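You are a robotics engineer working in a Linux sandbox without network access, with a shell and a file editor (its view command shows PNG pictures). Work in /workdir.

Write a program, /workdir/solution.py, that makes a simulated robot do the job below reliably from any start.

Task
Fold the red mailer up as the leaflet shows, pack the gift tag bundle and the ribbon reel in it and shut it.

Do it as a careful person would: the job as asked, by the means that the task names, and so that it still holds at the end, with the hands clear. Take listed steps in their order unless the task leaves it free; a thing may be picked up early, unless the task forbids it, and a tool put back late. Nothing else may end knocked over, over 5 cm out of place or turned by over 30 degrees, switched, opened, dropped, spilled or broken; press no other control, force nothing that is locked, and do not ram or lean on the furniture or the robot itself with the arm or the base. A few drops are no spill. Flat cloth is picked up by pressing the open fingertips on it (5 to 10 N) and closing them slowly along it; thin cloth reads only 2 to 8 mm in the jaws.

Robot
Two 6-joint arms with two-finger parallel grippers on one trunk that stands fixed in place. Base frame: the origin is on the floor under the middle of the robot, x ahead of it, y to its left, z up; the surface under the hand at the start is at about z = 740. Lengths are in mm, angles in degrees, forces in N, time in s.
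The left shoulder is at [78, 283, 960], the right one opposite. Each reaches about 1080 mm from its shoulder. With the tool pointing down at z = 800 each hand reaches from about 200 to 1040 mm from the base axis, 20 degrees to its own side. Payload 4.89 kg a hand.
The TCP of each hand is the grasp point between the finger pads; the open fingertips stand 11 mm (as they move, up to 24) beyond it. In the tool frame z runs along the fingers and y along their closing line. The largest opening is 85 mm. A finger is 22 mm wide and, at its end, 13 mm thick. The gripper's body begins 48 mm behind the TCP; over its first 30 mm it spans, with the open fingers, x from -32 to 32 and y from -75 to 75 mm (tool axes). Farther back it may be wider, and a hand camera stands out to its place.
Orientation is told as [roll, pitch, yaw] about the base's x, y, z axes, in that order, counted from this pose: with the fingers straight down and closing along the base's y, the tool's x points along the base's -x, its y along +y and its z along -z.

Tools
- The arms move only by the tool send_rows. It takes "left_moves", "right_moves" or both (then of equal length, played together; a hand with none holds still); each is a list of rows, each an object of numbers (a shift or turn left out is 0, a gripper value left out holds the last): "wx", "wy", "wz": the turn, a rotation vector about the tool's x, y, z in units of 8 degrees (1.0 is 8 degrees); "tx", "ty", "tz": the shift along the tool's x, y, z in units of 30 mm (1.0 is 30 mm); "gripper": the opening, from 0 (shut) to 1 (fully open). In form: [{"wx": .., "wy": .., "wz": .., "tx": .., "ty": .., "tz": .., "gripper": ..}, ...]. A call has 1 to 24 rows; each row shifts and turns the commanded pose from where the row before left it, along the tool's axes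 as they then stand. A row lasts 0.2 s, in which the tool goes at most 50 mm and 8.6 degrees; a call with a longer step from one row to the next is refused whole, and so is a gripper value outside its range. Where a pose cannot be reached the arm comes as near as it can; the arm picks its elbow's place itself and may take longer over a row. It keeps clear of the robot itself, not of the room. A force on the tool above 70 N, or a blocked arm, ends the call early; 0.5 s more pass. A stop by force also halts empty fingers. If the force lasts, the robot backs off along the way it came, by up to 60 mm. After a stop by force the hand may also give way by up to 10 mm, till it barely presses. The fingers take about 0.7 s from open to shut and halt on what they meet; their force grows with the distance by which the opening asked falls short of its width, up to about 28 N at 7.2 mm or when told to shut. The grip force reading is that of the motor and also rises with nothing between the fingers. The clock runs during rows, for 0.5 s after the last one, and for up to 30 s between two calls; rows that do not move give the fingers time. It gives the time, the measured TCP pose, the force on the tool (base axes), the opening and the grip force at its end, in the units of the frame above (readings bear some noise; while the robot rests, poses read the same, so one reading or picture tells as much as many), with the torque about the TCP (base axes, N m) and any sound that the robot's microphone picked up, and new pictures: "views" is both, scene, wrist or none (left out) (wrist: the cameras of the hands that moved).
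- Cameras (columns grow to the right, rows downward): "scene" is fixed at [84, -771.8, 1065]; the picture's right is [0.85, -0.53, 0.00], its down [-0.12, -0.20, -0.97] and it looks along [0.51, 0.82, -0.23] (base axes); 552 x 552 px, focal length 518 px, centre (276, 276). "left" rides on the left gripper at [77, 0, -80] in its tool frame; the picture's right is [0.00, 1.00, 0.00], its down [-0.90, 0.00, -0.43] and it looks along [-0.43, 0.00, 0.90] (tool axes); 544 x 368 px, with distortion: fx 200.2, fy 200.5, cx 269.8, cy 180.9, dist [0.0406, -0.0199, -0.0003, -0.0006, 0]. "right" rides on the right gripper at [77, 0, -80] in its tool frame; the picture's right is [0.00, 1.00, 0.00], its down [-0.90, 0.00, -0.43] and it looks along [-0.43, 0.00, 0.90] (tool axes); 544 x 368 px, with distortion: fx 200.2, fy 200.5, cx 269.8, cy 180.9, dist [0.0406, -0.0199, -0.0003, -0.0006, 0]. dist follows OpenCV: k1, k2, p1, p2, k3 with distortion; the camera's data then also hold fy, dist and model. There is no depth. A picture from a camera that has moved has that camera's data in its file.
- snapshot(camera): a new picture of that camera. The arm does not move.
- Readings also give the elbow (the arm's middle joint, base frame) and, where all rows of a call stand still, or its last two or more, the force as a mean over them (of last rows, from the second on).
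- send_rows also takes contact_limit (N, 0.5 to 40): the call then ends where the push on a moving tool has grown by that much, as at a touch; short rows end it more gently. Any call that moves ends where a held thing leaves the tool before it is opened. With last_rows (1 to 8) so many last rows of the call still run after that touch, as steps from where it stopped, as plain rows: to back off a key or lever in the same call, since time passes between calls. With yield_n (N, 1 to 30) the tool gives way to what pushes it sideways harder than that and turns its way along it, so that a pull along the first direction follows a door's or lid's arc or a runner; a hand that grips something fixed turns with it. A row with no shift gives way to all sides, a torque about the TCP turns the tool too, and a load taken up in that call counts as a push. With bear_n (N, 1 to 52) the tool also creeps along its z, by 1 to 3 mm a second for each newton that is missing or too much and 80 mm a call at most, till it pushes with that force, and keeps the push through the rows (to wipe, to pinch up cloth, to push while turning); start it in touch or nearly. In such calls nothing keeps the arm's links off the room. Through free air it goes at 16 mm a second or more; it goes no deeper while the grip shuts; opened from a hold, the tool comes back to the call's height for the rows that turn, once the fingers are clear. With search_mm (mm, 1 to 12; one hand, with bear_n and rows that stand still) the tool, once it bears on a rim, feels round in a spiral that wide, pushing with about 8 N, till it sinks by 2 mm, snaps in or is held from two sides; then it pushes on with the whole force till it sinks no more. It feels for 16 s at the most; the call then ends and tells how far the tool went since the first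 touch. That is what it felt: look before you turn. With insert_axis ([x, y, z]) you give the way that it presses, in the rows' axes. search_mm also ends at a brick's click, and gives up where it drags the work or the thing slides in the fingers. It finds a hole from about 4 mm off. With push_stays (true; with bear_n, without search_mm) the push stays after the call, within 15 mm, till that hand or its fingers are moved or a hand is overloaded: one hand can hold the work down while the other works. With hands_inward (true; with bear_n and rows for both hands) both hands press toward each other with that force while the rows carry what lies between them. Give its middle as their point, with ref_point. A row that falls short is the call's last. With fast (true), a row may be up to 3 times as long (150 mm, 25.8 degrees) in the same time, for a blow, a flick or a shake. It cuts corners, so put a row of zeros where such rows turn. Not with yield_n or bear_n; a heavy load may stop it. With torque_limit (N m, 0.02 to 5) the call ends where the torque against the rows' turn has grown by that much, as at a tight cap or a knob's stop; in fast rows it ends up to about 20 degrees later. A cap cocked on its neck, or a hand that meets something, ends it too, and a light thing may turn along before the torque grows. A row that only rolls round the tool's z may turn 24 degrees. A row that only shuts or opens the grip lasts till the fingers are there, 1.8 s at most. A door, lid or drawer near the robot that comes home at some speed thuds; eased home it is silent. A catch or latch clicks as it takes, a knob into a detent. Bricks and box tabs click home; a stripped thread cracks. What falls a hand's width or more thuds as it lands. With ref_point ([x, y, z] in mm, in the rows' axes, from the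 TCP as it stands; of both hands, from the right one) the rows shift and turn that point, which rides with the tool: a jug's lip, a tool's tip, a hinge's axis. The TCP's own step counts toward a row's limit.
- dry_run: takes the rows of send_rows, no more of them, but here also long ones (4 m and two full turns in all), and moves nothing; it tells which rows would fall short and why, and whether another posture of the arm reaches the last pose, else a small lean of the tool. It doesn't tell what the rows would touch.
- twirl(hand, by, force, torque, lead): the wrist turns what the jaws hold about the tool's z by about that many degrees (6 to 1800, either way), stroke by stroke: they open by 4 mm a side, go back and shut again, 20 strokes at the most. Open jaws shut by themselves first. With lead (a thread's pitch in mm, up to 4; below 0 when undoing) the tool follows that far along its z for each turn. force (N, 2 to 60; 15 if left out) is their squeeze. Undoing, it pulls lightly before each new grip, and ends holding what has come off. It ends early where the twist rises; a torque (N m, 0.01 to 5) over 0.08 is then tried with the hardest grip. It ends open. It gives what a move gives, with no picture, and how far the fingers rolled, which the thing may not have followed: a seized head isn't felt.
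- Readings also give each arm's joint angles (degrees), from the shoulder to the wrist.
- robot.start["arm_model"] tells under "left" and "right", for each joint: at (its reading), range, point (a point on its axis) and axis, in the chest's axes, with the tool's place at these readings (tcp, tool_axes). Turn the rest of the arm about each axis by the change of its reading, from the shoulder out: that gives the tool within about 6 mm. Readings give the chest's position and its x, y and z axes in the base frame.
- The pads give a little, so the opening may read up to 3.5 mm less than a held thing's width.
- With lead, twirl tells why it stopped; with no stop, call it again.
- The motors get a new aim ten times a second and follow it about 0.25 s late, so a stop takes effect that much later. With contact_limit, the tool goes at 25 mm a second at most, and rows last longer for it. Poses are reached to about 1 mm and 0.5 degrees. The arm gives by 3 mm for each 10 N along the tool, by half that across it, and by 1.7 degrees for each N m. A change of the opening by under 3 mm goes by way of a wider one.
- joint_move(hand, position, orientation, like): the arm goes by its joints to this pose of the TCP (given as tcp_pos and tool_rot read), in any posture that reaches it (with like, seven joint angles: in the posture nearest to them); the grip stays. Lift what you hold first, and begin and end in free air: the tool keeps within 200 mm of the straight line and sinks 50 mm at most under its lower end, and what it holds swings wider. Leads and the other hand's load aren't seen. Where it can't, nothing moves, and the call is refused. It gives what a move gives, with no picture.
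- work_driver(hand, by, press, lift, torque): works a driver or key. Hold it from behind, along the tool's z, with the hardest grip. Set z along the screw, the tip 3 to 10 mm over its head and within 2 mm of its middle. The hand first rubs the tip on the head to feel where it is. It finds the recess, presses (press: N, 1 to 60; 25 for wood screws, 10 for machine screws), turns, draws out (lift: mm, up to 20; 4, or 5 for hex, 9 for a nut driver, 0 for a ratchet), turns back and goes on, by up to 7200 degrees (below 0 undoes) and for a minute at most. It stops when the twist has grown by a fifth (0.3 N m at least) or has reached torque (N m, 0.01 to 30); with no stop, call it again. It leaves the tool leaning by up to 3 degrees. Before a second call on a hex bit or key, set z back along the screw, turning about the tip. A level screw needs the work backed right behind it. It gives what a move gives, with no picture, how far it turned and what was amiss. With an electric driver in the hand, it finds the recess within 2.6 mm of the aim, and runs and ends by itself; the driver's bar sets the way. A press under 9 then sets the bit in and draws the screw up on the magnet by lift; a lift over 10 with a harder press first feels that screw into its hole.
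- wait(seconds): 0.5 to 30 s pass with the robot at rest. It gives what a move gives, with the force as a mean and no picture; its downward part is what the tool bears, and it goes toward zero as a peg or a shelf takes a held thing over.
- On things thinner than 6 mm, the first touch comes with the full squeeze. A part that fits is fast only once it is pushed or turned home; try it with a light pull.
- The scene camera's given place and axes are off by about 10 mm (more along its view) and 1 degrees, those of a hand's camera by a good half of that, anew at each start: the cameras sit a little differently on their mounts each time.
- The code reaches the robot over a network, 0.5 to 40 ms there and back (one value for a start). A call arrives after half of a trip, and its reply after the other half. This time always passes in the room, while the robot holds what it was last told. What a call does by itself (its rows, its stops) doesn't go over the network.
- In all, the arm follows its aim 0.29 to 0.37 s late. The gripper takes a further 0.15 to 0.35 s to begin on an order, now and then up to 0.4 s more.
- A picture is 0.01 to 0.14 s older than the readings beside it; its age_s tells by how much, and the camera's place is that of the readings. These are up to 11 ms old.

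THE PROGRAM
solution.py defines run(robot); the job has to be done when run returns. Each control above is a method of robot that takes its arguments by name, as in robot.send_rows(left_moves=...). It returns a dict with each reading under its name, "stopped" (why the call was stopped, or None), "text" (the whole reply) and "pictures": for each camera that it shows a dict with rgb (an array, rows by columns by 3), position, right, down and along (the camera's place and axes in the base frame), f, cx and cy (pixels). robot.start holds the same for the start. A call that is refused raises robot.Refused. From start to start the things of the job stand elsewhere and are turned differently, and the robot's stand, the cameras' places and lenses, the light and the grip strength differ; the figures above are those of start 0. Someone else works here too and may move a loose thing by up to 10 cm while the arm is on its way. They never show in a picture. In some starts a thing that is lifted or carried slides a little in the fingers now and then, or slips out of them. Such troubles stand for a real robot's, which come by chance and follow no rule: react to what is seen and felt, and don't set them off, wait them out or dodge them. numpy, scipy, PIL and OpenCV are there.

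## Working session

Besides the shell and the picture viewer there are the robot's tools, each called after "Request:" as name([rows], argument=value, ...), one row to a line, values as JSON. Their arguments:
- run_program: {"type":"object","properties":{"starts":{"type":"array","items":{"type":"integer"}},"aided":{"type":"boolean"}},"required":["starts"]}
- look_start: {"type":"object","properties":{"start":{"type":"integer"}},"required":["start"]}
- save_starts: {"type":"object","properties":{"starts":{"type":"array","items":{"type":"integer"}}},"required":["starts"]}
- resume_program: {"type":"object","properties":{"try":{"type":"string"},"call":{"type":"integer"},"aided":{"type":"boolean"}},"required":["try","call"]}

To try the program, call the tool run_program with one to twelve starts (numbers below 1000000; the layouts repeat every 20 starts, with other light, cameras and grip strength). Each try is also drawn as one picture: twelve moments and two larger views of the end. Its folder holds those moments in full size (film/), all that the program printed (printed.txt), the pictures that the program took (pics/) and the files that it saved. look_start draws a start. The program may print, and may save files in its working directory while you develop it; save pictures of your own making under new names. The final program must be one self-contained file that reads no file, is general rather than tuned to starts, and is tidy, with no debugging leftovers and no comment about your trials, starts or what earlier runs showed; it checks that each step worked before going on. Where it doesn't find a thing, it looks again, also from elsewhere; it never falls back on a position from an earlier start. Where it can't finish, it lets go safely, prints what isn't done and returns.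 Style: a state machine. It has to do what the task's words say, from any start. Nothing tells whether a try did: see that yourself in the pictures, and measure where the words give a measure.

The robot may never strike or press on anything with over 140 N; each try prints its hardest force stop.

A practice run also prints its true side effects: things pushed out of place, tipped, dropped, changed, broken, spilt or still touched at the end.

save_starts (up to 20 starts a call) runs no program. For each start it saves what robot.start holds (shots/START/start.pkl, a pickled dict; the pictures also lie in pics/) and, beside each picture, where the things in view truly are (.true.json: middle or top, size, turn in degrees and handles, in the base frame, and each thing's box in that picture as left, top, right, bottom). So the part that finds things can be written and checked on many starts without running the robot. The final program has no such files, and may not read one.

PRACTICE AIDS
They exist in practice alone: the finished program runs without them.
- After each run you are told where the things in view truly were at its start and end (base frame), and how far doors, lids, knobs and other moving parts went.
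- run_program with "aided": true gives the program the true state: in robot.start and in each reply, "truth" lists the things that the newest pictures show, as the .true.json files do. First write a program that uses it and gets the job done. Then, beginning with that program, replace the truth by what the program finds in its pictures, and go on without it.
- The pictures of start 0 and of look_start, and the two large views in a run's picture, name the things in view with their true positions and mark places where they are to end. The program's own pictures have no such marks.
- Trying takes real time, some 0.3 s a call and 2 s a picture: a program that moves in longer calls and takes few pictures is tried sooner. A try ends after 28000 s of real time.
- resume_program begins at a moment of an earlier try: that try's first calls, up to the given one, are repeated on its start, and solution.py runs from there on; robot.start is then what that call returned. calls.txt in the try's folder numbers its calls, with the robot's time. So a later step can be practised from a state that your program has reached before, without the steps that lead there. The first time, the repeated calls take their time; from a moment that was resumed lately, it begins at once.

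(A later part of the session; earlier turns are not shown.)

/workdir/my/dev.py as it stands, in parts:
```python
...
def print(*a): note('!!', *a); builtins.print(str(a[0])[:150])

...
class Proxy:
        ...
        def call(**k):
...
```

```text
truly, at the start (base frame, mm): red mailer middle [515.0, 26.0, 741.0], turned -136.0 degrees; gift tag bundle middle [422.0, 458.0, 748.0], turned -63.0 degrees; red mailer inside top [518.0, 23.0, 742.0], turned -136.0 degrees; ribbon reel middle [567.0, -308.0, 749.0], turned 93.0 degrees; mailer leaflet middle [824.0, 229.0, 873.0], turned -90.0 degrees; red mailer right lid wing middle [559.0, -154.0, 741.0], turned to 0.0 degrees (shut 90.0, open 0.0); red mailer right back ear middle [497.0, -100.0, 741.0], turned to 0.0 degrees (shut 90.0, open 0.0); red mailer lid middle [625.0, -87.0, 741.0], turned to -0.0 degrees (shut 90.0, open 0.0); red mailer tuck flap middle [678.0, -141.0, 741.0], turned to -0.0 degrees (shut 90.0, open 0.0); red mailer right wall top middle [415.0, -72.0, 741.0], turned to -0.0 degrees (shut 90.0, open 0.0); red mailer right inner wall middle [393.0, -93.0, 741.0], turned to -0.0 degrees (shut 90.0, open 0.0); red mailer right outer wall middle [437.0, -51.0, 741.0], turned to -0.0 degrees (shut 90.0, open 0.0); red mailer left inner wall middle [637.0, 145.0, 741.0], turned to -0.0 degrees (shut 90.0, open 0.0); red mailer back wall middle [571.0, -31.0, 741.0], turned to -0.0 degrees (shut 90.0, open 0.0); red mailer left wall top middle [615.0, 124.0, 741.0], turned to -0.0 degrees (shut 90.0, open 0.0); red mailer left front ear middle [533.0, 152.0, 741.0], turned to -0.0 degrees (shut 90.0, open 0.0)
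truly, at the end (base frame, mm): red mailer right wall top middle [444.0, -74.0, 798.0], turned to 84.7 degrees (shut 90.0, open 0.0); red mailer left wall top middle [437.0, 83.0, 798.0], turned to 86.2 degrees (shut 90.0, open 0.0); red mailer right lid wing middle [443.0, -66.0, 775.0], turned to 95.9 degrees (shut 90.0, open 0.0); red mailer right outer wall middle [444.0, -77.0, 770.0], turned to 89.5 degrees (shut 90.0, open 0.0); red mailer right inner wall middle [444.0, -71.0, 771.0], turned to 94.6 degrees (shut 90.0, open 0.0); red mailer lid middle [440.0, 4.0, 796.0], turned to 91.0 degrees (shut 90.0, open 0.0); red mailer left lid wing middle [437.0, 75.0, 775.0], turned to 93.9 degrees (shut 90.0, open 0.0); red mailer left outer wall middle [437.0, 85.0, 770.0], turned to 89.5 degrees (shut 90.0, open 0.0); red mailer left inner wall middle [437.0, 80.0, 771.0], turned to 93.1 degrees (shut 90.0, open 0.0); red mailer back wall middle [491.0, 7.0, 770.0], turned to 91.3 degrees (shut 90.0, open 0.0); red mailer tuck flap middle [391.0, 2.0, 768.0], turned to 88.5 degrees (shut 90.0, open 0.0); red mailer front wall middle [388.0, 2.0, 769.0], turned to 85.8 degrees (shut 90.0, open 0.0); red mailer left front ear middle [406.0, 81.0, 769.0], turned to 89.7 degrees (shut 90.0, open 0.0); mailer leaflet middle [824.0, 229.0, 873.0], turned -90.0 degrees
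truly, parts that move: red mailer right lid wing turns from 90 (shut) to 0 (open) degrees: 0 at the start, 0 to 163.1 on the way, 95.9 at the end; red mailer right back ear turns from 90 (shut) to 0 (open) degrees: 0 at the start, -11.7 to 150.8 on the way, 89.5 at the end; red mailer lid turns from 90 (shut) to 0 (open) degrees: -0 at the start, -19.8 to 91 on the way, 91 at the end; red mailer tuck flap turns from 90 (shut) to 0 (open) degrees: -0 at the start, -0 to 103.6 on the way, 88.5 at the end; red mailer right wall top turns from 90 (shut) to 0 (open) degrees: -0 at the start, -0.2 to 87.4 on the way, 84.7 at the end; red mailer right inner wall turns from 90 (shut) to 0 (open) degrees: -0 at the start, -0 to 156 on the way, 94.6 at the end; red mailer right outer wall turns from 90 (shut) to 0 (open) degrees: -0 at the start, -0 to 90.4 on the way, 89.5 at the end; red mailer left inner wall turns from 90 (shut) to 0 (open) degrees: -0 at the start, -0 to 156 on the way, 93.1 at the end
The mailer is packed and shut.

start 94: the program ran to its end; ended at 771 s after 327 calls; force stops 0; side effects: none; picture: runs/057_start94/film.png
truly, at the start (base frame, mm): red mailer middle [536.0, 14.0, 741.0], turned -55.0 degrees; gift tag bundle middle [715.0, 289.0, 748.0], turned 138.0 degrees; red mailer inside top [540.0, 16.0, 742.0], turned -55.0 degrees; ribbon reel middle [641.0, -270.0, 749.0], turned -10.0 degrees; red mailer right front ear middle [531.0, -113.0, 741.0], turned to -0.0 degrees (shut 90.0, open 0.0); red mailer right wall top middle [617.0, -101.0, 741.0], turned to -0.0 degrees (shut 90.0, open 0.0); red mailer right inner wall middle [635.0, -125.0, 741.0], turned to -0.0 degrees (shut 90.0, open 0.0); red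 mailer right outer wall middle [600.0, -75.0, 741.0], turned to -0.0 degrees (shut 90.0, open 0.0); red mailer front wall middle [472.0, -32.0, 741.0], turned to 0.0 degrees (shut 90.0, open 0.0); red mailer right back ear middle [658.0, -23.0, 741.0], turned to 0.0 degrees (shut 90.0, open 0.0); red mailer left lid wing middle [612.0, 182.0, 741.0], turned to 0.0 degrees (shut 90.0, open 0.0); red mailer back wall middle [601.0, 60.0, 741.0], turned to -0.0 degrees (shut 90.0, open 0.0); red mailer left front ear middle [415.0, 51.0, 741.0], turned to -0.0 degrees (shut 90.0, open 0.0); red mailer left back ear middle [542.0, 141.0, 741.0], turned to 0.0 degrees (shut 90.0, open 0.0); red mailer right lid wing middle [720.0, 29.0, 741.0], turned to 0.0 degrees (shut 90.0, open 0.0); red mailer left outer wall middle [473.0, 103.0, 741.0], turned to -0.0 degrees (shut 90.0, open 0.0)
truly, at the end (base frame, mm): red mailer right wall top middle [485.0, -86.0, 798.0], turned to 85.2 degrees (shut 90.0, open 0.0); red mailer left wall top middle [493.0, 72.0, 798.0], turned to 86.7 degrees (shut 90.0, open 0.0); red mailer right lid wing middle [485.0, -77.0, 776.0], turned to 96.2 degrees (shut 90.0, open 0.0); red mailer right outer wall middle [485.0, -88.0, 770.0], turned to 89.5 degrees (shut 90.0, open 0.0); red mailer right inner wall middle [485.0, -83.0, 771.0], turned to 94.1 degrees (shut 90.0, open 0.0); red mailer lid middle [489.0, -7.0, 797.0], turned to 90.2 degrees (shut 90.0, open 0.0); red mailer left lid wing middle [492.0, 66.0, 775.0], turned to 89.1 degrees (shut 90.0, open 0.0); red mailer left outer wall middle [494.0, 74.0, 770.0], turned to 89.5 degrees (shut 90.0, open 0.0); red mailer left inner wall middle [493.0, 69.0, 771.0], turned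 to 92.6 degrees (shut 90.0, open 0.0); red mailer left front ear middle [463.0, 73.0, 769.0], turned to 89.8 degrees (shut 90.0, open 0.0); red mailer tuck flap middle [440.0, -4.0, 770.0], turned to 89.2 degrees (shut 90.0, open 0.0); red mailer back wall middle [539.0, -10.0, 770.0], turned to 91.3 degrees (shut 90.0, open 0.0); red mailer front wall middle [436.0, -4.0, 769.0], turned to 86.2 degrees (shut 90.0, open 0.0); mailer leaflet middle [931.0, -23.0, 873.0], turned -78.0 degrees
truly, parts that move: red mailer right front ear turns from 90 (shut) to 0 (open) degrees: -0 at the start, -13.6 to 163.3 on the way, 89.4 at the end; red mailer right wall top turns from 90 (shut) to 0 (open) degrees: -0 at the start, -0.2 to 87.9 on the way, 85.2 at the end; red mailer right inner wall turns from 90 (shut) to 0 (open) degrees: -0 at the start, -0 to 155.9 on the way, 94.1 at the end; red mailer right outer wall turns from 90 (shut) to 0 (open) degrees: -0 at the start, -1 to 90.4 on the way, 89.5 at the end; red mailer front wall turns from 90 (shut) to 0 (open) degrees: 0 at the start, 0 to 147.6 on the way, 86.2 at the end; red mailer right back ear turns from 90 (shut) to 0 (open) degrees: 0 at the start, -12.9 to 149.3 on the way, 89.5 at the end; red mailer left lid wing turns from 90 (shut) to 0 (open) degrees: 0 at the start, 0 to 160.5 on the way, 89.1 at the end; red mailer back wall turns from 90 (shut) to 0 (open) degrees: -0 at the start, -0.1 to 146.9 on the way, 91.3 at the end
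The mailer is packed and shut.

start 90: the program ran to its end; ended at 820 s after 340 calls; force stops 0; side effects: none; picture: runs/057_start90/film.png
truly, at the start (base frame, mm): red mailer middle [511.0, -78.0, 741.0], turned -152.0 degrees; gift tag bundle middle [577.0, 169.0, 748.0], turned -123.0 degrees; red mailer inside top [513.0, -82.0, 742.0], turned -152.0 degrees; ribbon reel middle [383.0, -291.0, 749.0], turned 25.0 degrees; red mailer left front ear middle [563.0, 38.0, 741.0], turned to -0.0 degrees (shut 90.0, open 0.0); red mailer right lid wing middle [505.0, -263.0, 741.0], turned to 0.0 degrees (shut 90.0, open 0.0); red mailer tuck flap middle [622.0, -284.0, 741.0], turned to -0.0 degrees (shut 90.0, open 0.0); red mailer front wall middle [474.0, -9.0, 741.0], turned to 0.0 degrees (shut 90.0, open 0.0); red mailer lid middle [586.0, -217.0, 741.0], turned to -0.0 degrees (shut 90.0, open 0.0); red mailer left wall top middle [635.0, -12.0, 741.0], turned to -0.0 degrees (shut 90.0, open 0.0); red mailer left outer wall middle [608.0, -26.0, 741.0], turned to -0.0 degrees (shut 90.0, open 0.0); red mailer left inner wall middle [661.0, 2.0, 741.0], turned to -0.0 degrees (shut 90.0, open 0.0); red mailer right back ear middle [460.0, -195.0, 741.0], turned to 0.0 degrees (shut 90.0, open 0.0); red mailer back wall middle [549.0, -149.0, 741.0], turned to -0.0 degrees (shut 90.0, open 0.0); red mailer left lid wing middle [669.0, -174.0, 741.0], turned to 0.0 degrees (shut 90.0, open 0.0); red mailer right front ear middle [386.0, -58.0, 741.0], turned to -0.0 degrees (shut 90.0, open 0.0)
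truly, at the end (base frame, mm): red mailer right wall top middle [377.0, -77.0, 798.0], turned to 85.9 degrees (shut 90.0, open 0.0); red mailer left wall top middle [390.0, 80.0, 798.0], turned to 87.2 degrees (shut 90.0, open 0.0); red mailer right lid wing middle [378.0, -69.0, 775.0], turned to 93.4 degrees (shut 90.0, open 0.0); red mailer right outer wall middle [377.0, -79.0, 770.0], turned to 89.5 degrees (shut 90.0, open 0.0); red mailer right inner wall middle [378.0, -74.0, 771.0], turned to 93.3 degrees (shut 90.0, open 0.0); red mailer lid middle [384.0, 2.0, 796.0], turned to 91.0 degrees (shut 90.0, open 0.0); red mailer left lid wing middle [389.0, 72.0, 775.0], turned to 95.7 degrees (shut 90.0, open 0.0); red mailer left outer wall middle [391.0, 83.0, 770.0], turned to 89.5 degrees (shut 90.0, open 0.0); red mailer left inner wall middle [390.0, 78.0, 770.0], turned to 92.0 degrees (shut 90.0, open 0.0); red mailer left front ear middle [360.0, 83.0, 769.0], turned to 89.4 degrees (shut 90.0, open 0.0); red mailer back wall middle [434.0, -2.0, 770.0], turned to 91.3 degrees (shut 90.0, open 0.0); red mailer tuck flap middle [335.0, 6.0, 768.0], turned to 88.5 degrees (shut 90.0, open 0.0); red mailer front wall middle [331.0, 6.0, 769.0], turned to 86.2 degrees (shut 90.0, open 0.0)
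truly, parts that move: red mailer left front ear turns from 90 (shut) to 0 (open) degrees: -0 at the start, -14.8 to 157.3 on the way, 89.4 at the end; red mailer right lid wing turns from 90 (shut) to 0 (open) degrees: 0 at the start, 0 to 159.1 on the way, 93.4 at the end; red mailer tuck flap turns from 90 (shut) to 0 (open) degrees: -0 at the start, -0 to 104.8 on the way, 88.5 at the end; red mailer front wall turns from 90 (shut) to 0 (open) degrees: 0 at the start, 0 to 145.1 on the way, 86.2 at the end; red mailer lid turns from 90 (shut) to 0 (open) degrees: -0 at the start, -18.5 to 91 on the way, 91 at the end; red mailer left wall top turns from 90 (shut) to 0 (open) degrees: -0 at the start, -4.3 to 88.9 on the way, 87.2 at the end; red mailer left outer wall turns from 90 (shut) to 0 (open) degrees: -0 at the start, -0.7 to 91.2 on the way, 89.5 at the end; red mailer left inner wall turns from 90 (shut) to 0 (open) degrees: -0 at the start, -0 to 155.8 on the way, 92 at the end
The mailer is packed and shut.

start 92: the program ran to its end; ended at 879 s after 374 calls; force stops 1, the hardest at 84 N; side effects: none; picture: runs/057_start92/film.png
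truly, at the start (base frame, mm): red mailer middle [420.0, 60.0, 741.0], turned -35.0 degrees; gift tag bundle middle [369.0, 268.0, 748.0], turned 59.0 degrees; red mailer inside top [423.0, 63.0, 742.0], turned -35.0 degrees; ribbon reel middle [432.0, -340.0, 749.0], turned -25.0 degrees; red mailer tuck flap middle [553.0, 252.0, 741.0], turned to -0.0 degrees (shut 90.0, open 0.0); red mailer right front ear middle [459.0, -61.0, 741.0], turned to -0.0 degrees (shut 90.0, open 0.0); red mailer right inner wall middle [561.0, -37.0, 741.0], turned to -0.0 degrees (shut 90.0, open 0.0); red mailer lid middle [510.0, 190.0, 741.0], turned to -0.0 degrees (shut 90.0, open 0.0); red mailer right wall top middle [536.0, -20.0, 741.0], turned to -0.0 degrees (shut 90.0, open 0.0); red mailer right lid wing middle [588.0, 137.0, 741.0], turned to 0.0 degrees (shut 90.0, open 0.0); red mailer right outer wall middle [511.0, -2.0, 741.0], turned to -0.0 degrees (shut 90.0, open 0.0); red mailer left lid wing middle [434.0, 244.0, 741.0], turned to 0.0 degrees (shut 90.0, open 0.0); red mailer front wall middle [375.0, -5.0, 741.0], turned to 0.0 degrees (shut 90.0, open 0.0); red mailer back wall middle [466.0, 125.0, 741.0], turned to -0.0 degrees (shut 90.0, open 0.0); red mailer right back ear middle [547.0, 67.0, 741.0], turned to 0.0 degrees (shut 90.0, open 0.0); red mailer left back ear middle [382.0, 181.0, 741.0], turned to 0.0 degrees (shut 90.0, open 0.0)
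truly, at the end (base frame, mm): red mailer right wall top middle [377.0, -71.0, 798.0], turned to 84.5 degrees (shut 90.0, open 0.0); red mailer left wall top middle [383.0, 86.0, 798.0], turned to 89.8 degrees (shut 90.0, open 0.0); red mailer right lid wing middle [377.0, -64.0, 775.0], turned to 93.0 degrees (shut 90.0, open 0.0); red mailer right outer wall middle [377.0, -74.0, 770.0], turned to 89.5 degrees (shut 90.0, open 0.0); red mailer right inner wall middle [377.0, -68.0, 771.0], turned to 94.8 degrees (shut 90.0, open 0.0); red mailer lid middle [380.0, 7.0, 796.0], turned to 91.0 degrees (shut 90.0, open 0.0); red mailer left lid wing middle [382.0, 78.0, 775.0], turned to 94.3 degrees (shut 90.0, open 0.0); red mailer left outer wall middle [383.0, 88.0, 770.0], turned to 89.5 degrees (shut 90.0, open 0.0); red mailer left inner wall middle [383.0, 83.0, 770.0], turned to 89.5 degrees (shut 90.0, open 0.0); red mailer left front ear middle [352.0, 87.0, 769.0], turned to 89.6 degrees (shut 90.0, open 0.0); red mailer back wall middle [430.0, 5.0, 770.0], turned to 91.3 degrees (shut 90.0, open 0.0); red mailer tuck flap middle [331.0, 9.0, 768.0], turned to 88.5 degrees (shut 90.0, open 0.0); red mailer front wall middle [327.0, 9.0, 769.0], turned to 86.0 degrees (shut 90.0, open 0.0)
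truly, parts that move: red mailer tuck flap turns from 90 (shut) to 0 (open) degrees: -0 at the start, -0 to 105.4 on the way, 88.5 at the end; red mailer right front ear turns from 90 (shut) to 0 (open) degrees: -0 at the start, -17.8 to 161.9 on the way, 89.4 at the end; red mailer right inner wall turns from 90 (shut) to 0 (open) degrees: -0 at the start, -0 to 156 on the way, 94.8 at the end; red mailer lid turns from 90 (shut) to 0 (open) degrees: -0 at the start, -12.1 to 91 on the way, 91 at the end; red mailer right wall top turns from 90 (shut) to 0 (open) degrees: -0 at the start, -0 to 89.2 on the way, 84.5 at the end; red mailer right lid wing turns from 90 (shut) to 0 (open) degrees: 0 at the start, 0 to 161.1 on the way, 93 at the end; red mailer right outer wall turns from 90 (shut) to 0 (open) degrees: -0 at the start, -0 to 90.4 on the way, 89.5 at the end; red mailer left lid wing turns from 90 (shut) to 0 (open) degrees: 0 at the start, -1.5 to 160.2 on the way, 94.3 at the end
roll_side left: the arm was stopped: stopped in row 9 (left hand): the force on the tool passed its limit at 84 N (the readings are from after the sto
The mailer is packed and shut.
```

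```bash
cd /workdir; cat > S2 <<'E'
#!/bin/bash
# S2 RUN: troubles, repeated states and end state for each start
for d in runs/${1}*; do echo "--- $d $(grep -E '^#' $d/log.txt | tail -1 | cut -d' ' -f1,2) repeats: $(grep '^==' $d/log.txt | sed -E 's/^== (.*) at call.*/\1/' | sort | uniq -d | tr '\n' ',')"; grep -B1 -E '^!!' $d/log.txt | grep -E '^(!!|#)' | grep -v withdraw | cut -c1-${2:-150} | head -${3:-8}; grep TRUE $d/log.txt; done
E
chmod +x S2; ./S2 057
```

```text
--- runs/057_start61 #366 848s repeats: clear_away reel,
!! The mailer is packed and shut.
TRUE flap=90 lid=90 RW=93 LW=94 back=91 RBE=90 LBE=90 RO=90 RT=87 LO=90 LFE=89 RI=92 front=89 RFE=89 LT=88 LI=92
--- runs/057_start62 #342 806s repeats: 
!! The mailer is packed and shut.
TRUE RW=93 lid=92 flap=88 RBE=90 back=91 LW=98 LFE=90 RO=90 LBE=90 LI=93 RT=87 LT=87 front=86 RI=92 RFE=89 LO=90
--- runs/057_start63 #335 797s repeats: 
!! The mailer is packed and shut.
TRUE LFE=89 RI=93 front=86 LT=85 LI=94 LO=90 RT=87 RBE=90 RO=90 RW=95 RFE=89 LBE=90 back=91 lid=91 flap=89 LW=92
--- runs/057_start64 #373 859s repeats: lower_lid,place,
!! Not done: lower_lid and the steps after it.
TRUE flap=67 lid=-67 RW=94 LW=94 LFE=90 back=90 front=91 RBE=89 LT=89 LO=90 LBE=89 LI=90 RFE=90 RO=90 RT=86 RI=93
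--- runs/057_start66 #336 780s repeats: 
!! The mailer is packed and shut.
TRUE flap=88 lid=91 LW=95 RW=92 LFE=90 front=86 back=91 LBE=90 LO=90 RBE=90 LT=87 RFE=89 LI=92 RO=90 RT=85 RI=94
--- runs/057_start67 #337 816s repeats: 
!! The mailer is packed and shut.
TRUE RFE=89 RI=94 RT=86 flap=89 RO=90 front=86 RW=97 lid=91 RBE=90 LFE=90 LW=96 back=91 LO=90 LT=86 LBE=90 LI=93
--- runs/057_start68 #258 569s repeats: recover,roll_side right,
#194 462s travel<turn_side_in R(141,-4,64.5)o85 F(1.2,-0.1,-0.6) [right hand out of reach, approached as far as the arm can: row 15 (row 15: the arm w
!! roll_side right: the arm was stopped: right hand out of reach, approached as far as the arm can: row 15 (row 15: the arm would meet the robot's bod
#212 491s travel<turn_side_in R(142,-4,74.6)o85 [right hand out of reach, approached as far as the arm can: row 14 (row 14: the arm would meet the rob
!! roll_side right: the arm was stopped: right hand out of reach, approached as far as the arm can: row 14 (row 14: the arm would meet the robot's bod
#230 520s travel<turn_side_in R(142,-4,71.9)o85 [right hand out of reach, approached as far as the arm can: row 14 (row 14: the arm would meet the rob
!! roll_side right: the arm was stopped: right hand out of reach, approached as far as the arm can: row 14 (row 14: the arm would meet the robot's bod
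#248 550s travel<turn_side_in R(142,-1,67.7)o85 [right hand out of reach, approached as far as the arm can: row 15 (row 15: the arm would meet the rob
!! roll_side right: the arm was stopped: right hand out of reach, approached as far as the arm can: row 15 (row 15: the arm would meet the robot's bod
TRUE LBE=84 LT=1 back=80 RI=79 RT=32 LFE=92 RO=50 front=86 RFE=89 RBE=86 RW=23
--- runs/057_start69 #332 798s repeats: 
!! The mailer is packed and shut.
TRUE LI=93 LFE=90 LT=86 LO=90 RI=94 LBE=90 RT=85 RBE=90 front=86 RW=95 RO=90 back=91 RFE=89 lid=91 flap=88 LW=95
--- runs/057_start90 #340 820s repeats: 
!! The mailer is packed and shut.
TRUE LFE=89 RW=93 flap=88 front=86 lid=91 LT=87 LO=90 LI=92 RBE=90 back=92 LW=96 RFE=89 RO=90 RT=86 RI=93 LBE=90
--- runs/057_start92 #374 878s repeats: place,roll_side left,
#216 521s travel<inspect L(-58,29,254.5)o85 R(43,-71,251.4)o85 F(0.2,-0.3,1.3) STOP:stopped in row 9 (left hand): the force on the tool passed its lim
!! roll_side left: the arm was stopped: stopped in row 9 (left hand): the force on the tool passed its limit at 84 N (the readings are from after the 
!! The mailer is packed and shut.
TRUE flap=88 RFE=89 RI=95 lid=91 RT=84 RW=93 RO=90 LW=94 front=86 back=91 RBE=90 LBE=90 LO=90 LT=90 LI=90 LFE=90
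--- runs/057_start94 #327 771s repeats: 
!! The mailer is packed and shut.
TRUE RFE=89 RT=85 RI=94 RO=90 front=86 RBE=90 LW=89 back=91 LFE=90 LBE=90 RW=96 LO=90 LI=93 LT=87 lid=90 flap=89
--- runs/057_start98 #318 766s repeats: 
!! The mailer is packed and shut.
TRUE RW=96 RBE=90 lid=91 flap=88 RT=85 RI=95 RO=90 LI=93 back=91 LT=86 LFE=90 front=86 LO=90 LBE=90 LW=94 RFE=89
```

```bash
cd /workdir; ./L 057_start64 308 372 | cut -c1-170 | grep -v '^   find'; grep '^==' runs/057_start64/log.txt | tr '\n' ' ' | sed 's/== //g; s/ at call /@/g'
```

```text
#308 692s approach<hold_box L(-86,-2,61.5)o55
#309 694s press<hold_box L(-86,-1,55.2)o57 F(-0.2,-1.5,16.4) BUN[481, 15, 750, 180, 0]
#310 697s travel<crease_flap R(-0,59,172.1)o50
#311 699s grip<shut_on_card R(-1,59,168.6)o2 flap=2
#312 704s crease_flap R(-2,79,157.3)o2 F(-2.3,-3.4,0.9) flap=84 lid=-12 M[486, 0, 741, -90, 0] BUN[484, 12, 750, -180, 0] REEL[508, -36, 752, -80, 0]
#313 705s crease_flap R(-2,81,156.0)o2 F(-1.9,-2.8,0.5) flap=88
#314 710s wait<crease_flap L(-88,-3,54.4)o57 F(1.9,0.9,20.6) R(-1,80,155.9)o2 F(-2.3,-2.5,0.0)
#315 712s crease_flap R(-1,68,165.2)o2 F(-2.8,-1.6,-0.6) flap=48 lid=-4 BUN[484, 12, 750, 180, 0]
#316 714s grip<let_go R(-1,67,168.3)o30 F(-0.7,-0.5,-1.8) lid=-1
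#317 715s let_go<crease_flap R(-2,36,207.3)o30
== lower_lid at call 317
#318 719s travel<lower_lid R(12,113,130.7)o24
#319 725s lower_lid R(9,-22,89.5)o24 lid=68 back=92
#320 727s lower_lid R(9,-21,89.5)o24
#321 731s lower_lid R(9,49,174.7)o24 lid=38
   locate #323 moved 3.7 share 0.99 0.00 err(1.1,-0.9,-0.3) flap:52/47 LFE:79/89 RBE:84/89
== tuck_flap at call 323
#324 734s travel<tuck_flap R(12,-49,162.4)o24
#325 740s tuck_flap R(13,-52,98.7)o24 F(-1.2,-3.1,1.3) flap=83 lid=62 back=86
#326 743s tuck_flap R(12,-58,68.0)o24 F(0.9,-3.1,1.8) flap=76 lid=82 back=83 front=91 LT=90 BUN[485, 11, 750, -179, 0]
#327 744s tuck_flap R(13,-81,75.7)o24 flap=58 lid=71
#328 747s travel<press_lid R(11,82,51.5)o24 F(-0.3,0.5,4.6) flap=68 lid=-112
#329 748s press_lid<tuck_flap R(11,79,50.6)o24 F(0.6,1.2,2.2) STOP lid=-116 back=90
#330 751s press_lid<tuck_flap R(10,-28,109.7)o36
#331 754s press_lid<tuck_flap R(10,-28,62.2)o36
#332 756s feel<press_lid R(10,-28,55.6)o36
#333 776s wait<press_lid L(-90,-3,53.8)o57 F(-0.3,0.6,21.5) R(10,-28,55.7)o36
#334 779s press_lid<tuck_flap R(10,-28,110.1)o36
#335 785s wait<press_lid L(-90,-3,53.7)o57 F(-0.3,0.5,21.4) R(10,-28,110.0)o36
#336 786s ease_off<travel L(-90,-3,54.1)o55 STOP:stopped in row 3 (left hand): the held thing left the tool; the commanded pose is now the measured one
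#337 787s ease_off<travel L(-90,-4,65.5)o55
#338 790s travel<inspect L(-119,87,129.4)o85 R(125,-1,130.8)o86 lid=-68
   locate #340 moved 3.7 share 0.98 0.02 err(0.6,0.8,0.1) front:86/91 LFE:79/90 RBE:84/89
== lower_lid at call 340
#341 794s travel<approach L(-99,2,87.4)o55
   locate #343 moved 0.1 share 0.98 0.02 err(0.7,0.8,0.2) front:86/91 LFE:79/90 RBE:84/89
#344 796s approach<hold_box L(-86,-1,60.5)o55
#345 798s press<hold_box L(-85,0,55.7)o57 F(-0.0,-1.8,16.8)
#346 801s travel<lower_lid R(13,112,126.1)o24
#347 806s lower_lid R(11,-16,91.0)o24
#348 808s lower_lid R(11,-16,91.1)o24 M[488, -1, 741, -90, 0]
#349 812s lower_lid R(11,52,175.7)o24
   locate #351 moved 5.1 share 0.84 0.11 err(0.9,1.7,2.7) front:86/91 lid:-1/-68 LFE:79/90 RBE:84/89
== lower_lid at call 351
#352 814s travel<lower_lid R(3,121,131.0)o24
#353 820s lower_lid R(19,-17,88.5)o24
#354 822s lower_lid R(19,-17,88.5)o24
#355 825s lower_lid R(14,52,175.1)o24
   locate #357 moved 0.5 share 0.84 0.11 err(1.1,1.9,2.7) front:86/91 lid:-1/-68 LFE:79/90 RBE:84/89 RT:90/86
== lower_lid at call 357
#358 828s travel<lower_lid R(10,116,124.9)o24
#359 833s lower_lid R(16,-16,94.2)o24
#360 835s lower_lid R(16,-16,94.1)o24 REEL[510, -37, 751, -79, 0]
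#361 838s lower_lid R(11,53,178.3)o24
   locate #363 moved 0.8 share 0.85 0.11 err(1.3,2.3,2.9) front:86/91 lid:-2/-68 LFE:79/90 RBE:84/89 RT:90/86
== lower_lid at call 363
#364 841s travel<lower_lid R(6,119,133.8)o24
#365 847s lower_lid R(17,-17,89.9)o24 RI=93
#366 849s lower_lid R(17,-17,89.9)o24
#367 852s lower_lid R(14,52,173.4)o24
   locate #369 moved 0.9 share 0.84 0.11 err(1.3,2.1,2.4) front:86/91 lid:0/-68 LFE:79/90 RBE:84/89 RT:90/86
#370 854s ease_off<withdraw L(-86,-0,56.1)o55 F(-0.1,0.5,1.3) STOP:stopped in row 3 (left hand): the held thing left the tool; the commanded pose is now the measured one
#371 855s ease_off<withdraw L(-85,-1,66.1)o55
#372 858s withdraw L(-111,-3,246.7)o55
survey@0 fold_front@12 place@29 raise_wing@43 fold_back@58 fold_ears right@82 fold_ears left@101 roll_side right@120 roll_side left@166 pack reel@210 place@240 pack bundle@253 fold_wing right@271 fold_wing left@288 crease_flap@304 lower_lid@317 tuck_flap@323 lower_lid@340 lower_lid@351 lower_lid@357 lower_lid@363 
```

```bash
cd /workdir; ./L 057_start68 143 195 | cut -c1-150 | grep -v '^   find'; echo; ./L 057_start92 205 217 | cut -c1-170
```

```text
#143 362s travel<inspect L(-121,88,243.8)o85 R(124,-1,241.5)o85
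   locate #145 moved 2.2 share 0.99 0.01 err(0.0,0.1,0.5) lid:5/1 LFE:88/93 RFE:87/92 RBE:100/89
== roll_side right at call 145
#146 367s travel<approach L(-63,-55,77.3)o35
   locate #148 moved 0.4 share 0.99 0.00 err(0.3,0.7,0.3) lid:5/1 LFE:88/93 RFE:87/92 RBE:100/89
#149 369s approach<pinch L(-41,-51,31.8)o35
#150 371s grip<shut_on_card L(-41,-53,30.9)o2
#151 375s travel<crease_inner R(214,-31,44.2)o0
   locate #153 moved 2.4 share 0.99 0.00 err(0.3,0.7,0.2) lid:5/1 LFE:88/93 RFE:87/92 RBE:100/89
#154 377s pry<raise_panel R(214,-29,23.6)o0
#155 380s feel<pry R(216,-28,-0.4)o0 STOP
#156 382s pry<raise_panel R(209,-33,0.4)o0 F(4.6,0.4,0.5) M[382, 2, 741, -89, 0]
#157 383s pry<raise_panel R(210,-29,-0.3)o0 M[382, 0, 741, -90, 0]
#158 386s pry<raise_panel R(197,-29,36.5)o0 F(4.2,-0.2,3.1) RI=20 RT=18
#159 387s pry<raise_panel R(215,-29,16.1)o0 RI=5 RT=4
#160 392s raise_panel<crease_inner R(115,-29,7.3)o0 F(0.4,0.5,1.2) RI=156 RT=18
#161 394s raise_panel<crease_inner R(115,-29,7.3)o0
#162 396s crease_inner<roll_side R(182,-27,77.3)o0 RI=87 RT=7
#163 400s travel<lift_outer R(143,-10,27.9)o36
#164 402s grip<shut_on_card R(141,-10,26.5)o2 F(-2.2,-0.4,0.2) RI=89
#165 406s lift_outer<roll_side R(128,-10,52.1)o2 F(3.5,-0.6,1.3) RI=77 RO=26
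#166 407s grip<let_go R(127,-10,53.0)o30 RO=25
#167 408s let_go<lift_outer R(115,-12,93.4)o30
#168 412s travel<turn_side_in R(141,-3,36.3)o85 RO=23
#169 415s turn_side_in<roll_side R(50,-3,75.5)o85 F(1.1,0.3,-1.0) RO=87
#170 417s turn_side_in<roll_side R(62,-4,64.0)o50
#171 423s turn_side_in<roll_side R(76,-4,29.2)o12 F(-0.2,-1.0,7.5) RI=122 RT=46 RO=90 RFE=90
#172 425s click_tab<roll_side R(75,16,26.7)o14 F(2.9,0.5,0.9) STOP:stopped in row 9 (right hand): the held thing left the tool; the commanded pose is 
#173 427s click_tab<roll_side R(77,22,24.2)o9 F(-1.0,-3.9,8.3) back=75 RI=124 RT=52 front=84 M[388, -1, 741, -88, 0]
#174 429s grip<click_tab L(-41,-55,32.3)o35
#175 431s click_tab<roll_side R(78,21,23.8)o7 F(-0.9,-1.2,5.2) RT=56 M[391, 0, 741, -89, 0]
#176 433s click_tab<roll_side R(79,22,19.5)o7 F(-1.8,0.2,10.0) RI=122
#177 435s click_tab<roll_side R(77,22,18.3)o9 F(-0.1,-0.2,21.1) back=78
#178 437s click_tab<roll_side R(77,22,18.2)o9 F(0.2,-1.1,24.5) RI=120
#179 438s click_tab<roll_side R(78,21,18.1)o8 F(1.8,1.5,30.7) RT=58
#180 440s click_tab<roll_side R(78,22,17.5)o8 F(2.6,1.9,38.0) back=79 RT=60
#181 441s click_tab<roll_side R(79,21,16.5)o7 F(3.1,2.5,44.2) RI=117 RT=62
#182 443s click_tab<roll_side R(79,20,14.5)o7 F(3.3,1.2,51.3) RI=113 RT=66
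#183 444s click_tab<roll_side R(79,20,20.3)o7 M[394, 0, 746, -89, 2]
#184 446s grip<click_tab R(69,21,20.7)o27 RI=111 RT=46 M[395, -9, 741, -91, 0]
#185 447s click_tab<roll_side L(-67,-37,74.5)o35 R(70,18,68.9)o26 LO=2 RI=93 RT=36 RO=86 M[356, -7, 743, -96, 2]
#186 450s travel<inspect L(-136,101,246.6)o85 R(118,39,244.1)o85 RI=79 RT=32 RO=50 RBE=86 M[357, -4, 741, -96, 0]
   locate #188 moved 34.7 share 0.98 0.00 err(0.3,-0.2,0.3) lid:5/0 LFE:88/92 RBE:100/86
== roll_side right at call 188
#189 454s travel<approach L(-68,-57,77.2)o35 LO=0
   locate #191 moved 0.7 share 0.99 0.00 err(0.2,-0.5,0.2) lid:5/0 LFE:88/92 RBE:100/86
#192 456s approach<pinch L(-38,-53,30.9)o35
#193 458s grip<shut_on_card L(-38,-53,29.8)o2 front=86
#194 462s travel<turn_side_in R(141,-4,64.5)o85 F(1.2,-0.1,-0.6) [right hand out of reach, approached as far as the arm can: row 15 (row 15: the arm w
!! roll_side right: the arm was stopped: right hand out of reach, approached as far as the arm can: row 15 (row 15: the arm would meet the robot's bod
== recover at call 194
#195 463s withdraw<recover L(-38,-53,29.8)o16

#205 502s click_tab<roll_side L(-67,17,37.2)o57 F(18.2,-18.4,29.4) back=85 M[384, 6, 741, -92, 0]
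#206 506s grip<click_tab R(38,-56,31.0)o35 LFE=90 M[389, 9, 741, -91, 0]
#207 508s click_tab<roll_side L(-66,17,36.1)o57 F(7.4,-6.8,27.5)
#208 509s click_tab<roll_side L(-66,17,35.7)o57 F(5.5,-7.8,29.6) LI=117
#209 511s click_tab<roll_side L(-65,16,34.7)o57 F(5.2,-7.8,34.4) LBE=90 LO=79 LT=-2 LFE=92
#210 512s click_tab<roll_side L(-65,16,33.4)o58 F(7.0,-4.8,37.6) LI=120 M[391, 10, 741, -91, 0]
#211 514s click_tab<roll_side L(-64,17,32.3)o58 F(8.2,-5.5,43.3)
#212 515s click_tab<roll_side L(-64,17,31.1)o58 F(8.7,-4.4,49.3) back=87 LBE=92 LO=81 LFE=93
#213 516s click_tab<roll_side L(-64,16,31.3)o58 F(7.4,-3.4,17.6) LT=-4 LI=123 M[393, 12, 741, -90, 0]
#214 518s grip<click_tab L(-64,16,31.4)o58 LBE=90 LFE=90
#215 519s click_tab<roll_side L(-58,20,74.9)o57 F(31.4,3.1,0.3) R(57,-44,74.4)o34 F(-30.8,-1.5,-0.5) LFE=88 M[353, 12, 780, -81, 6]
#216 521s travel<inspect L(-58,29,254.5)o85 R(43,-71,251.4)o85 F(0.2,-0.3,1.3) STOP:stopped in row 9 (left hand): the force on the tool passed its limit at 84 N (the read
!! roll_side left: the arm was stopped: stopped in row 9 (left hand): the force on the tool passed its limit at 84 N (the readings are from after the stop); the commanded
== recover at call 216
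#217 525s travel<overview L(-99,123,330.8)o85 R(258,-6,329.4)o85 [heard: thud] back=90 LO=44 LI=88 M[408, 53, 741, -71, 0]
```

```bash
cd /workdir; ./L 057_start92 186 205 | cut -c1-170; for s in 61 62 63 64 66 67 68 69 90 92 94 98; do echo -n "$s: "; grep -E 'turn_side_in<roll_side' runs/057_start$s/log.txt | awk 'NR%3==0' | sed -E 's/.*roll_side //' | cut -c1-75 | tr '\n' '|'; echo; done; for s in 61 62 63 64 66 67 69 90 92 94 98; do echo -n "$s: "; grep -E '(crease_flap [R]|s tuck_flap R)' runs/057_start$s/log.txt | sed -E 's/^#[0-9]+ [0-9]+s [a-z_]+ R//; s/ (M|BUN|REEL)\[[^]]*\]//g; s/o2 |o24 //; s/F\([^)]*\)//' | tr '\n' '|' | cut -c1-260; echo; done
```

```text
#186 451s pry<raise_panel L(-214,-29,21.8)o0 RT=88
#187 454s feel<pry L(-214,-27,-0.3)o0 STOP
#188 456s pry<raise_panel L(-209,-28,-0.3)o0 F(-2.0,0.4,0.1)
#189 457s pry<raise_panel L(-209,-28,-0.2)o0 F(-6.2,0.7,0.2) M[379, 0, 741, -91, 0]
#190 459s pry<raise_panel L(-212,-28,-0.4)o0
#191 462s pry<raise_panel L(-195,-29,35.4)o0 F(-1.9,-0.3,1.2) LT=14 LI=29
#192 463s pry<raise_panel L(-212,-28,16.5)o0 LT=0 LI=10
#193 468s raise_panel<crease_inner L(-113,-30,8.4)o0 F(-0.5,0.5,1.3) LT=16 LI=156
#194 470s raise_panel<crease_inner L(-113,-30,8.7)o0
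#195 472s crease_inner<roll_side L(-183,-29,74.9)o0 LT=4 LI=87
#196 476s travel<lift_outer L(-140,-12,28.5)o36
#197 478s grip<shut_on_card L(-140,-12,27.2)o2 LI=91
#198 483s lift_outer<roll_side L(-129,-13,51.2)o2 F(1.8,-0.8,-0.5) LO=22 LI=82 M[380, 2, 742, -92, 0]
#199 484s grip<let_go L(-130,-10,52.2)o30
#200 485s let_go<lift_outer L(-115,-11,94.7)o30
#201 488s travel<turn_side_in L(-143,-4,34.4)o85 LO=20
#202 492s turn_side_in<roll_side L(-49,-4,77.7)o85 LO=88
#203 494s turn_side_in<roll_side L(-63,-3,65.8)o50
#204 499s turn_side_in<roll_side L(-67,-3,41.2)o57 F(17.5,-2.9,18.7) LO=77 LT=-0 LI=115 M[380, 4, 741, -91, 0]
#205 502s click_tab<roll_side L(-67,17,37.2)o57 F(18.2,-18.4,29.4) back=85 M[384, 6, 741, -92, 0]
61: R(76,-3,28.0)o12 F(-2.6,-0.7,3.9) RO=90 RT=40 RI=128|L(-77,-5,25.8)o10 F(0.6,-0.3,1.7) LO=90 LT=45 LI=129|
62: R(76,-4,28.5)o12 F(-0.9,-0.0,6.8) RO=90 RT=41 RI=127 RFE=90|L(-77,-6,27.5)o10 F(-0.9,0.1,4.6) LFE=90 LI=129 LT=44|
63: R(75,-1,28.2)o14 F(-4.9,-1.0,2.3) RI=127 RT=38 RO=90 RFE=91 M[523, 1, 741, |L(-77,-5,28.1)o10 F(1.2,0.5,2.7) LT=41 LI=130 LO=90 LBE=90|
64: R(76,-4,30.4)o12 F(-4.1,-1.5,6.3) RO=90 RT=45 RI=122|L(-64,-4,38.7)o56 F(16.0,-2.3,14.2) LFE=93 LT=-1 LO=80 LBE=88 LI=118 M[484,|
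66: R(76,-3,29.4)o11 F(1.2,1.1,5.8) RFE=90 RO=90 RT=41 RI=127|L(-77,-4,26.7)o10 F(-1.1,-0.0,3.7) STOP:stopped in row 23 (left hand): the |
67: R(76,-3,27.0)o11 F(3.2,0.0,-1.6) STOP:stopped in row 21 (right hand): the h|L(-62,-3,64.5)o50|
68: R(76,-4,29.2)o12 F(-0.2,-1.0,7.5) RI=122 RT=46 RO=90 RFE=90|
69: R(76,-3,28.3)o12 F(-1.3,0.2,5.0) RI=127 RT=41 RO=90 RFE=90|L(-78,-3,27.5)o8 F(-2.0,1.2,4.8) LI=128 LT=48|
90: R(76,-2,25.7)o11 F(-2.8,-1.2,3.4) RFE=90 RO=90 RT=49 RI=121|L(-63,-5,41.1)o35 F(-1.2,-1.2,4.4) STOP:stopped in row 15 (left hand): the |
92: R(76,-2,27.4)o12 F(2.2,0.9,-0.1) STOP:stopped in row 21 (right hand): the h|L(-63,-3,65.8)o50|L(-67,-6,63.6)o51 LFE=92|
94: R(76,-4,28.7)o12 F(-0.2,-1.6,5.2) RFE=91 RT=40 RI=127|L(-77,-3,27.6)o9 F(0.2,1.2,3.3) LFE=90 LO=90 LI=128 LT=46|
98: R(76,-4,27.7)o12 F(-1.9,-0.2,4.2) RT=41 RI=127 RO=90 RFE=90|L(-76,-3,26.6)o11 F(-1.9,-0.1,3.4) LI=128 LT=42 LFE=90|
61: #334 749s travel<crease_flap R(1,68,175.2)o50|(1,87,154.3) flap=89 lid=-19|(0,88,153.3) flap=93 LBE=90|(2,77,165.9) flap=52 lid=-10|#341 768s let_go<crease_flap R(0,49,204.8)o30|(13,-54,98.5)o25  flap=96 lid=52|(13,-57,64.7)o25  flap=107 lid=73|(13,-83,71.8)o2

62: #310 707s travel<crease_flap R(2,68,175.2)o50|(1,88,153.7) lid=-20 flap=90|(1,89,152.8) flap=93|(1,78,165.1) lid=-11 flap=52|#317 726s let_go<crease_flap R(-0,48,205.7)o30|(11,-54,99.3) lid=52 flap=93|(11,-57,65.7) lid=74 flap=100 back=88|(9,-82,72.5)flap=98|

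63: #303 698s travel<crease_flap R(0,66,173.2)o50|(-2,88,155.3) lid=-19 flap=88|(-2,89,154.3) flap=92|(-1,78,165.7) lid=-10 flap=51|#310 716s let_go<crease_flap R(1,48,207.3)o30|(12,-54,98.9)o25  lid=53 flap=94|(13,-58,65.2)o25  lid=73 flap=103|(13,-82,73.5)o25 fl

64: #310 697s travel<crease_flap R(-0,59,172.1)o50|(-2,79,157.3) flap=84 lid=-12|(-2,81,156.0) flap=88|(-1,68,165.2) flap=48 lid=-4|#317 715s let_go<crease_flap R(-2,36,207.3)o30|(13,-52,98.7) flap=83 lid=62 back=86|(12,-58,68.0) flap=76 lid=82 back=83 front=91 LT

66: #304 681s travel<crease_flap R(-1,67,174.5)o51|(0,87,154.2) flap=88 lid=-18|(0,88,153.0) flap=92|(-1,78,164.6) flap=51 lid=-10|#311 700s let_go<crease_flap R(-2,51,206.0)o30 LBE=90|(13,-54,99.2) flap=93 lid=52|(13,-58,65.7) flap=101 lid=72|(14,-82,72.1)flap=10

67: #305 714s travel<crease_flap R(0,66,174.0)o50|(1,88,153.7) flap=88 lid=-19|(1,89,152.4) flap=92|(1,78,164.6) flap=52 lid=-10 LBE=90|#312 733s let_go<crease_flap R(1,50,205.2)o30|(13,-54,101.0) flap=93 lid=51|(12,-58,66.0) flap=107 lid=71|(12,-82,74.1)flap=100|

69: #300 698s travel<crease_flap R(1,66,174.6)o50|(-1,89,154.7) lid=-19 flap=89|(-1,90,153.3) flap=93|(1,78,164.7) lid=-10 flap=52|#307 716s let_go<crease_flap R(-0,50,206.0)o30 |(10,-55,99.9) lid=51 flap=93|(10,-58,65.7) lid=70 flap=106|(9,-83,73.4)LBE=90 flap=10

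90: #307 718s travel<crease_flap R(20,61,241.4)o50 STOP:stopped in row 8 (left hand): the held thing left the tool; the commanded pose is now the measured one|#308 720s travel<crease_flap R(1,68,173.3)o50|(1,86,155.8) flap=87 lid=-18|(0,87,154.0) flap=91|(-1,76,16

92: #342 777s travel<crease_flap R(-0,47,176.5)o50|(1,73,157.8) flap=87 lid=-11 back=84|(2,75,156.8) flap=91|(1,64,167.4) flap=50 lid=-3|#349 796s let_go<crease_flap R(0,30,204.7)o30|(14,-54,99.3) flap=94 lid=51|(14,-58,65.1) flap=105 lid=71|(12,-83,72.3)flap=101|

94: #295 672s travel<crease_flap R(-1,70,175.3)o50|(-1,87,154.4) lid=-19 flap=88|(-0,90,152.4) flap=92|(-1,79,165.1) LBE=90 lid=-11 flap=52|#302 691s let_go<crease_flap R(-1,50,207.5)o30|(11,-54,100.6) lid=52 flap=94|(13,-58,66.9) lid=71 flap=106|(11,-81,72.9)flap

98: #286 666s travel<crease_flap R(-0,68,174.1)o50|(-1,89,154.3) lid=-19 flap=88|(-1,89,153.4) flap=92|(0,79,165.2) lid=-10 flap=52|#293 684s let_go<crease_flap R(1,50,207.5)o30|(12,-54,100.2) lid=52 flap=93|(12,-58,66.0) lid=72 flap=104|(12,-82,73.9)flap=100|
```

```bash
cd /workdir; python3 - <<'E'
import glob,re
R=[]
for d in sorted(glob.glob('runs/04[27]*')+glob.glob('runs/057*')):
    L=open(d+'/log.txt').read().split('\n'); o=[]; seq=None; back=0
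    for l in L:
        b=re.search(r'back=(\d+)',l)
        if b and l.startswith('#'): back=int(b[1])
        if 'grip<click_tab' in l:
            if seq is None: seq=[]; b0=back
            else: o.append(f"{max(seq or [0]):.0f}{'c' if cl else 'X'}(b{b0})"); seq=None
            cl=False
        elif seq is not None:
            f=re.search(r'F\([^,]*,[^,]*,([^)]*)\)',l)
            if f: seq.append(float(f[1]))
            cl|='heard: click' in l
    print(d[5:],' '.join(o),end=' | ')
E
```

```text
042_start60  | 042_start65 38c(b77) 26c(b83) | 042_start70 46c(b79) 27c(b83) | 042_start71 44c(b78) 25c(b83) | 042_start72 49c(b78) 25c(b83) | 042_start73 43c(b79) 20c(b82) | 042_start74 44c(b79) 52X(b84) 22c(b84) | 042_start75 49c(b79) 23c(b84) | 042_start76 47c(b78) 19c(b84) | 042_start77 44c(b79) 22c(b84) | 042_start78 51c(b78) 25c(b84) | 042_start79 47c(b79) 26c(b83) | 047_start60 44c(b78) 21c(b83) | 047_start65 44X(b74) 49c(b82) 24c(b83) | 047_start71 45c(b79) 24c(b83) | 047_start78 50c(b79) 48X(b86) | 057_start61 52c(b79) 24c(b84) | 057_start62 54c(b78) 22c(b84) | 057_start63 49c(b79) 21c(b82) | 057_start64 52c(b77) 40c(b85) | 057_start66 46c(b79) 30c(b84) | 057_start67 43c(b78) 19c(b83) | 057_start68 51X(b75) | 057_start69 46c(b78) 22c(b83) | 057_start90 48c(b78) 30c(b83) | 057_start92 50c(b79) 49X(b85) 26c(b90) | 057_start94 46c(b78) 26c(b83) | 057_start98 50c(b79) 25c(b83) | 
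```

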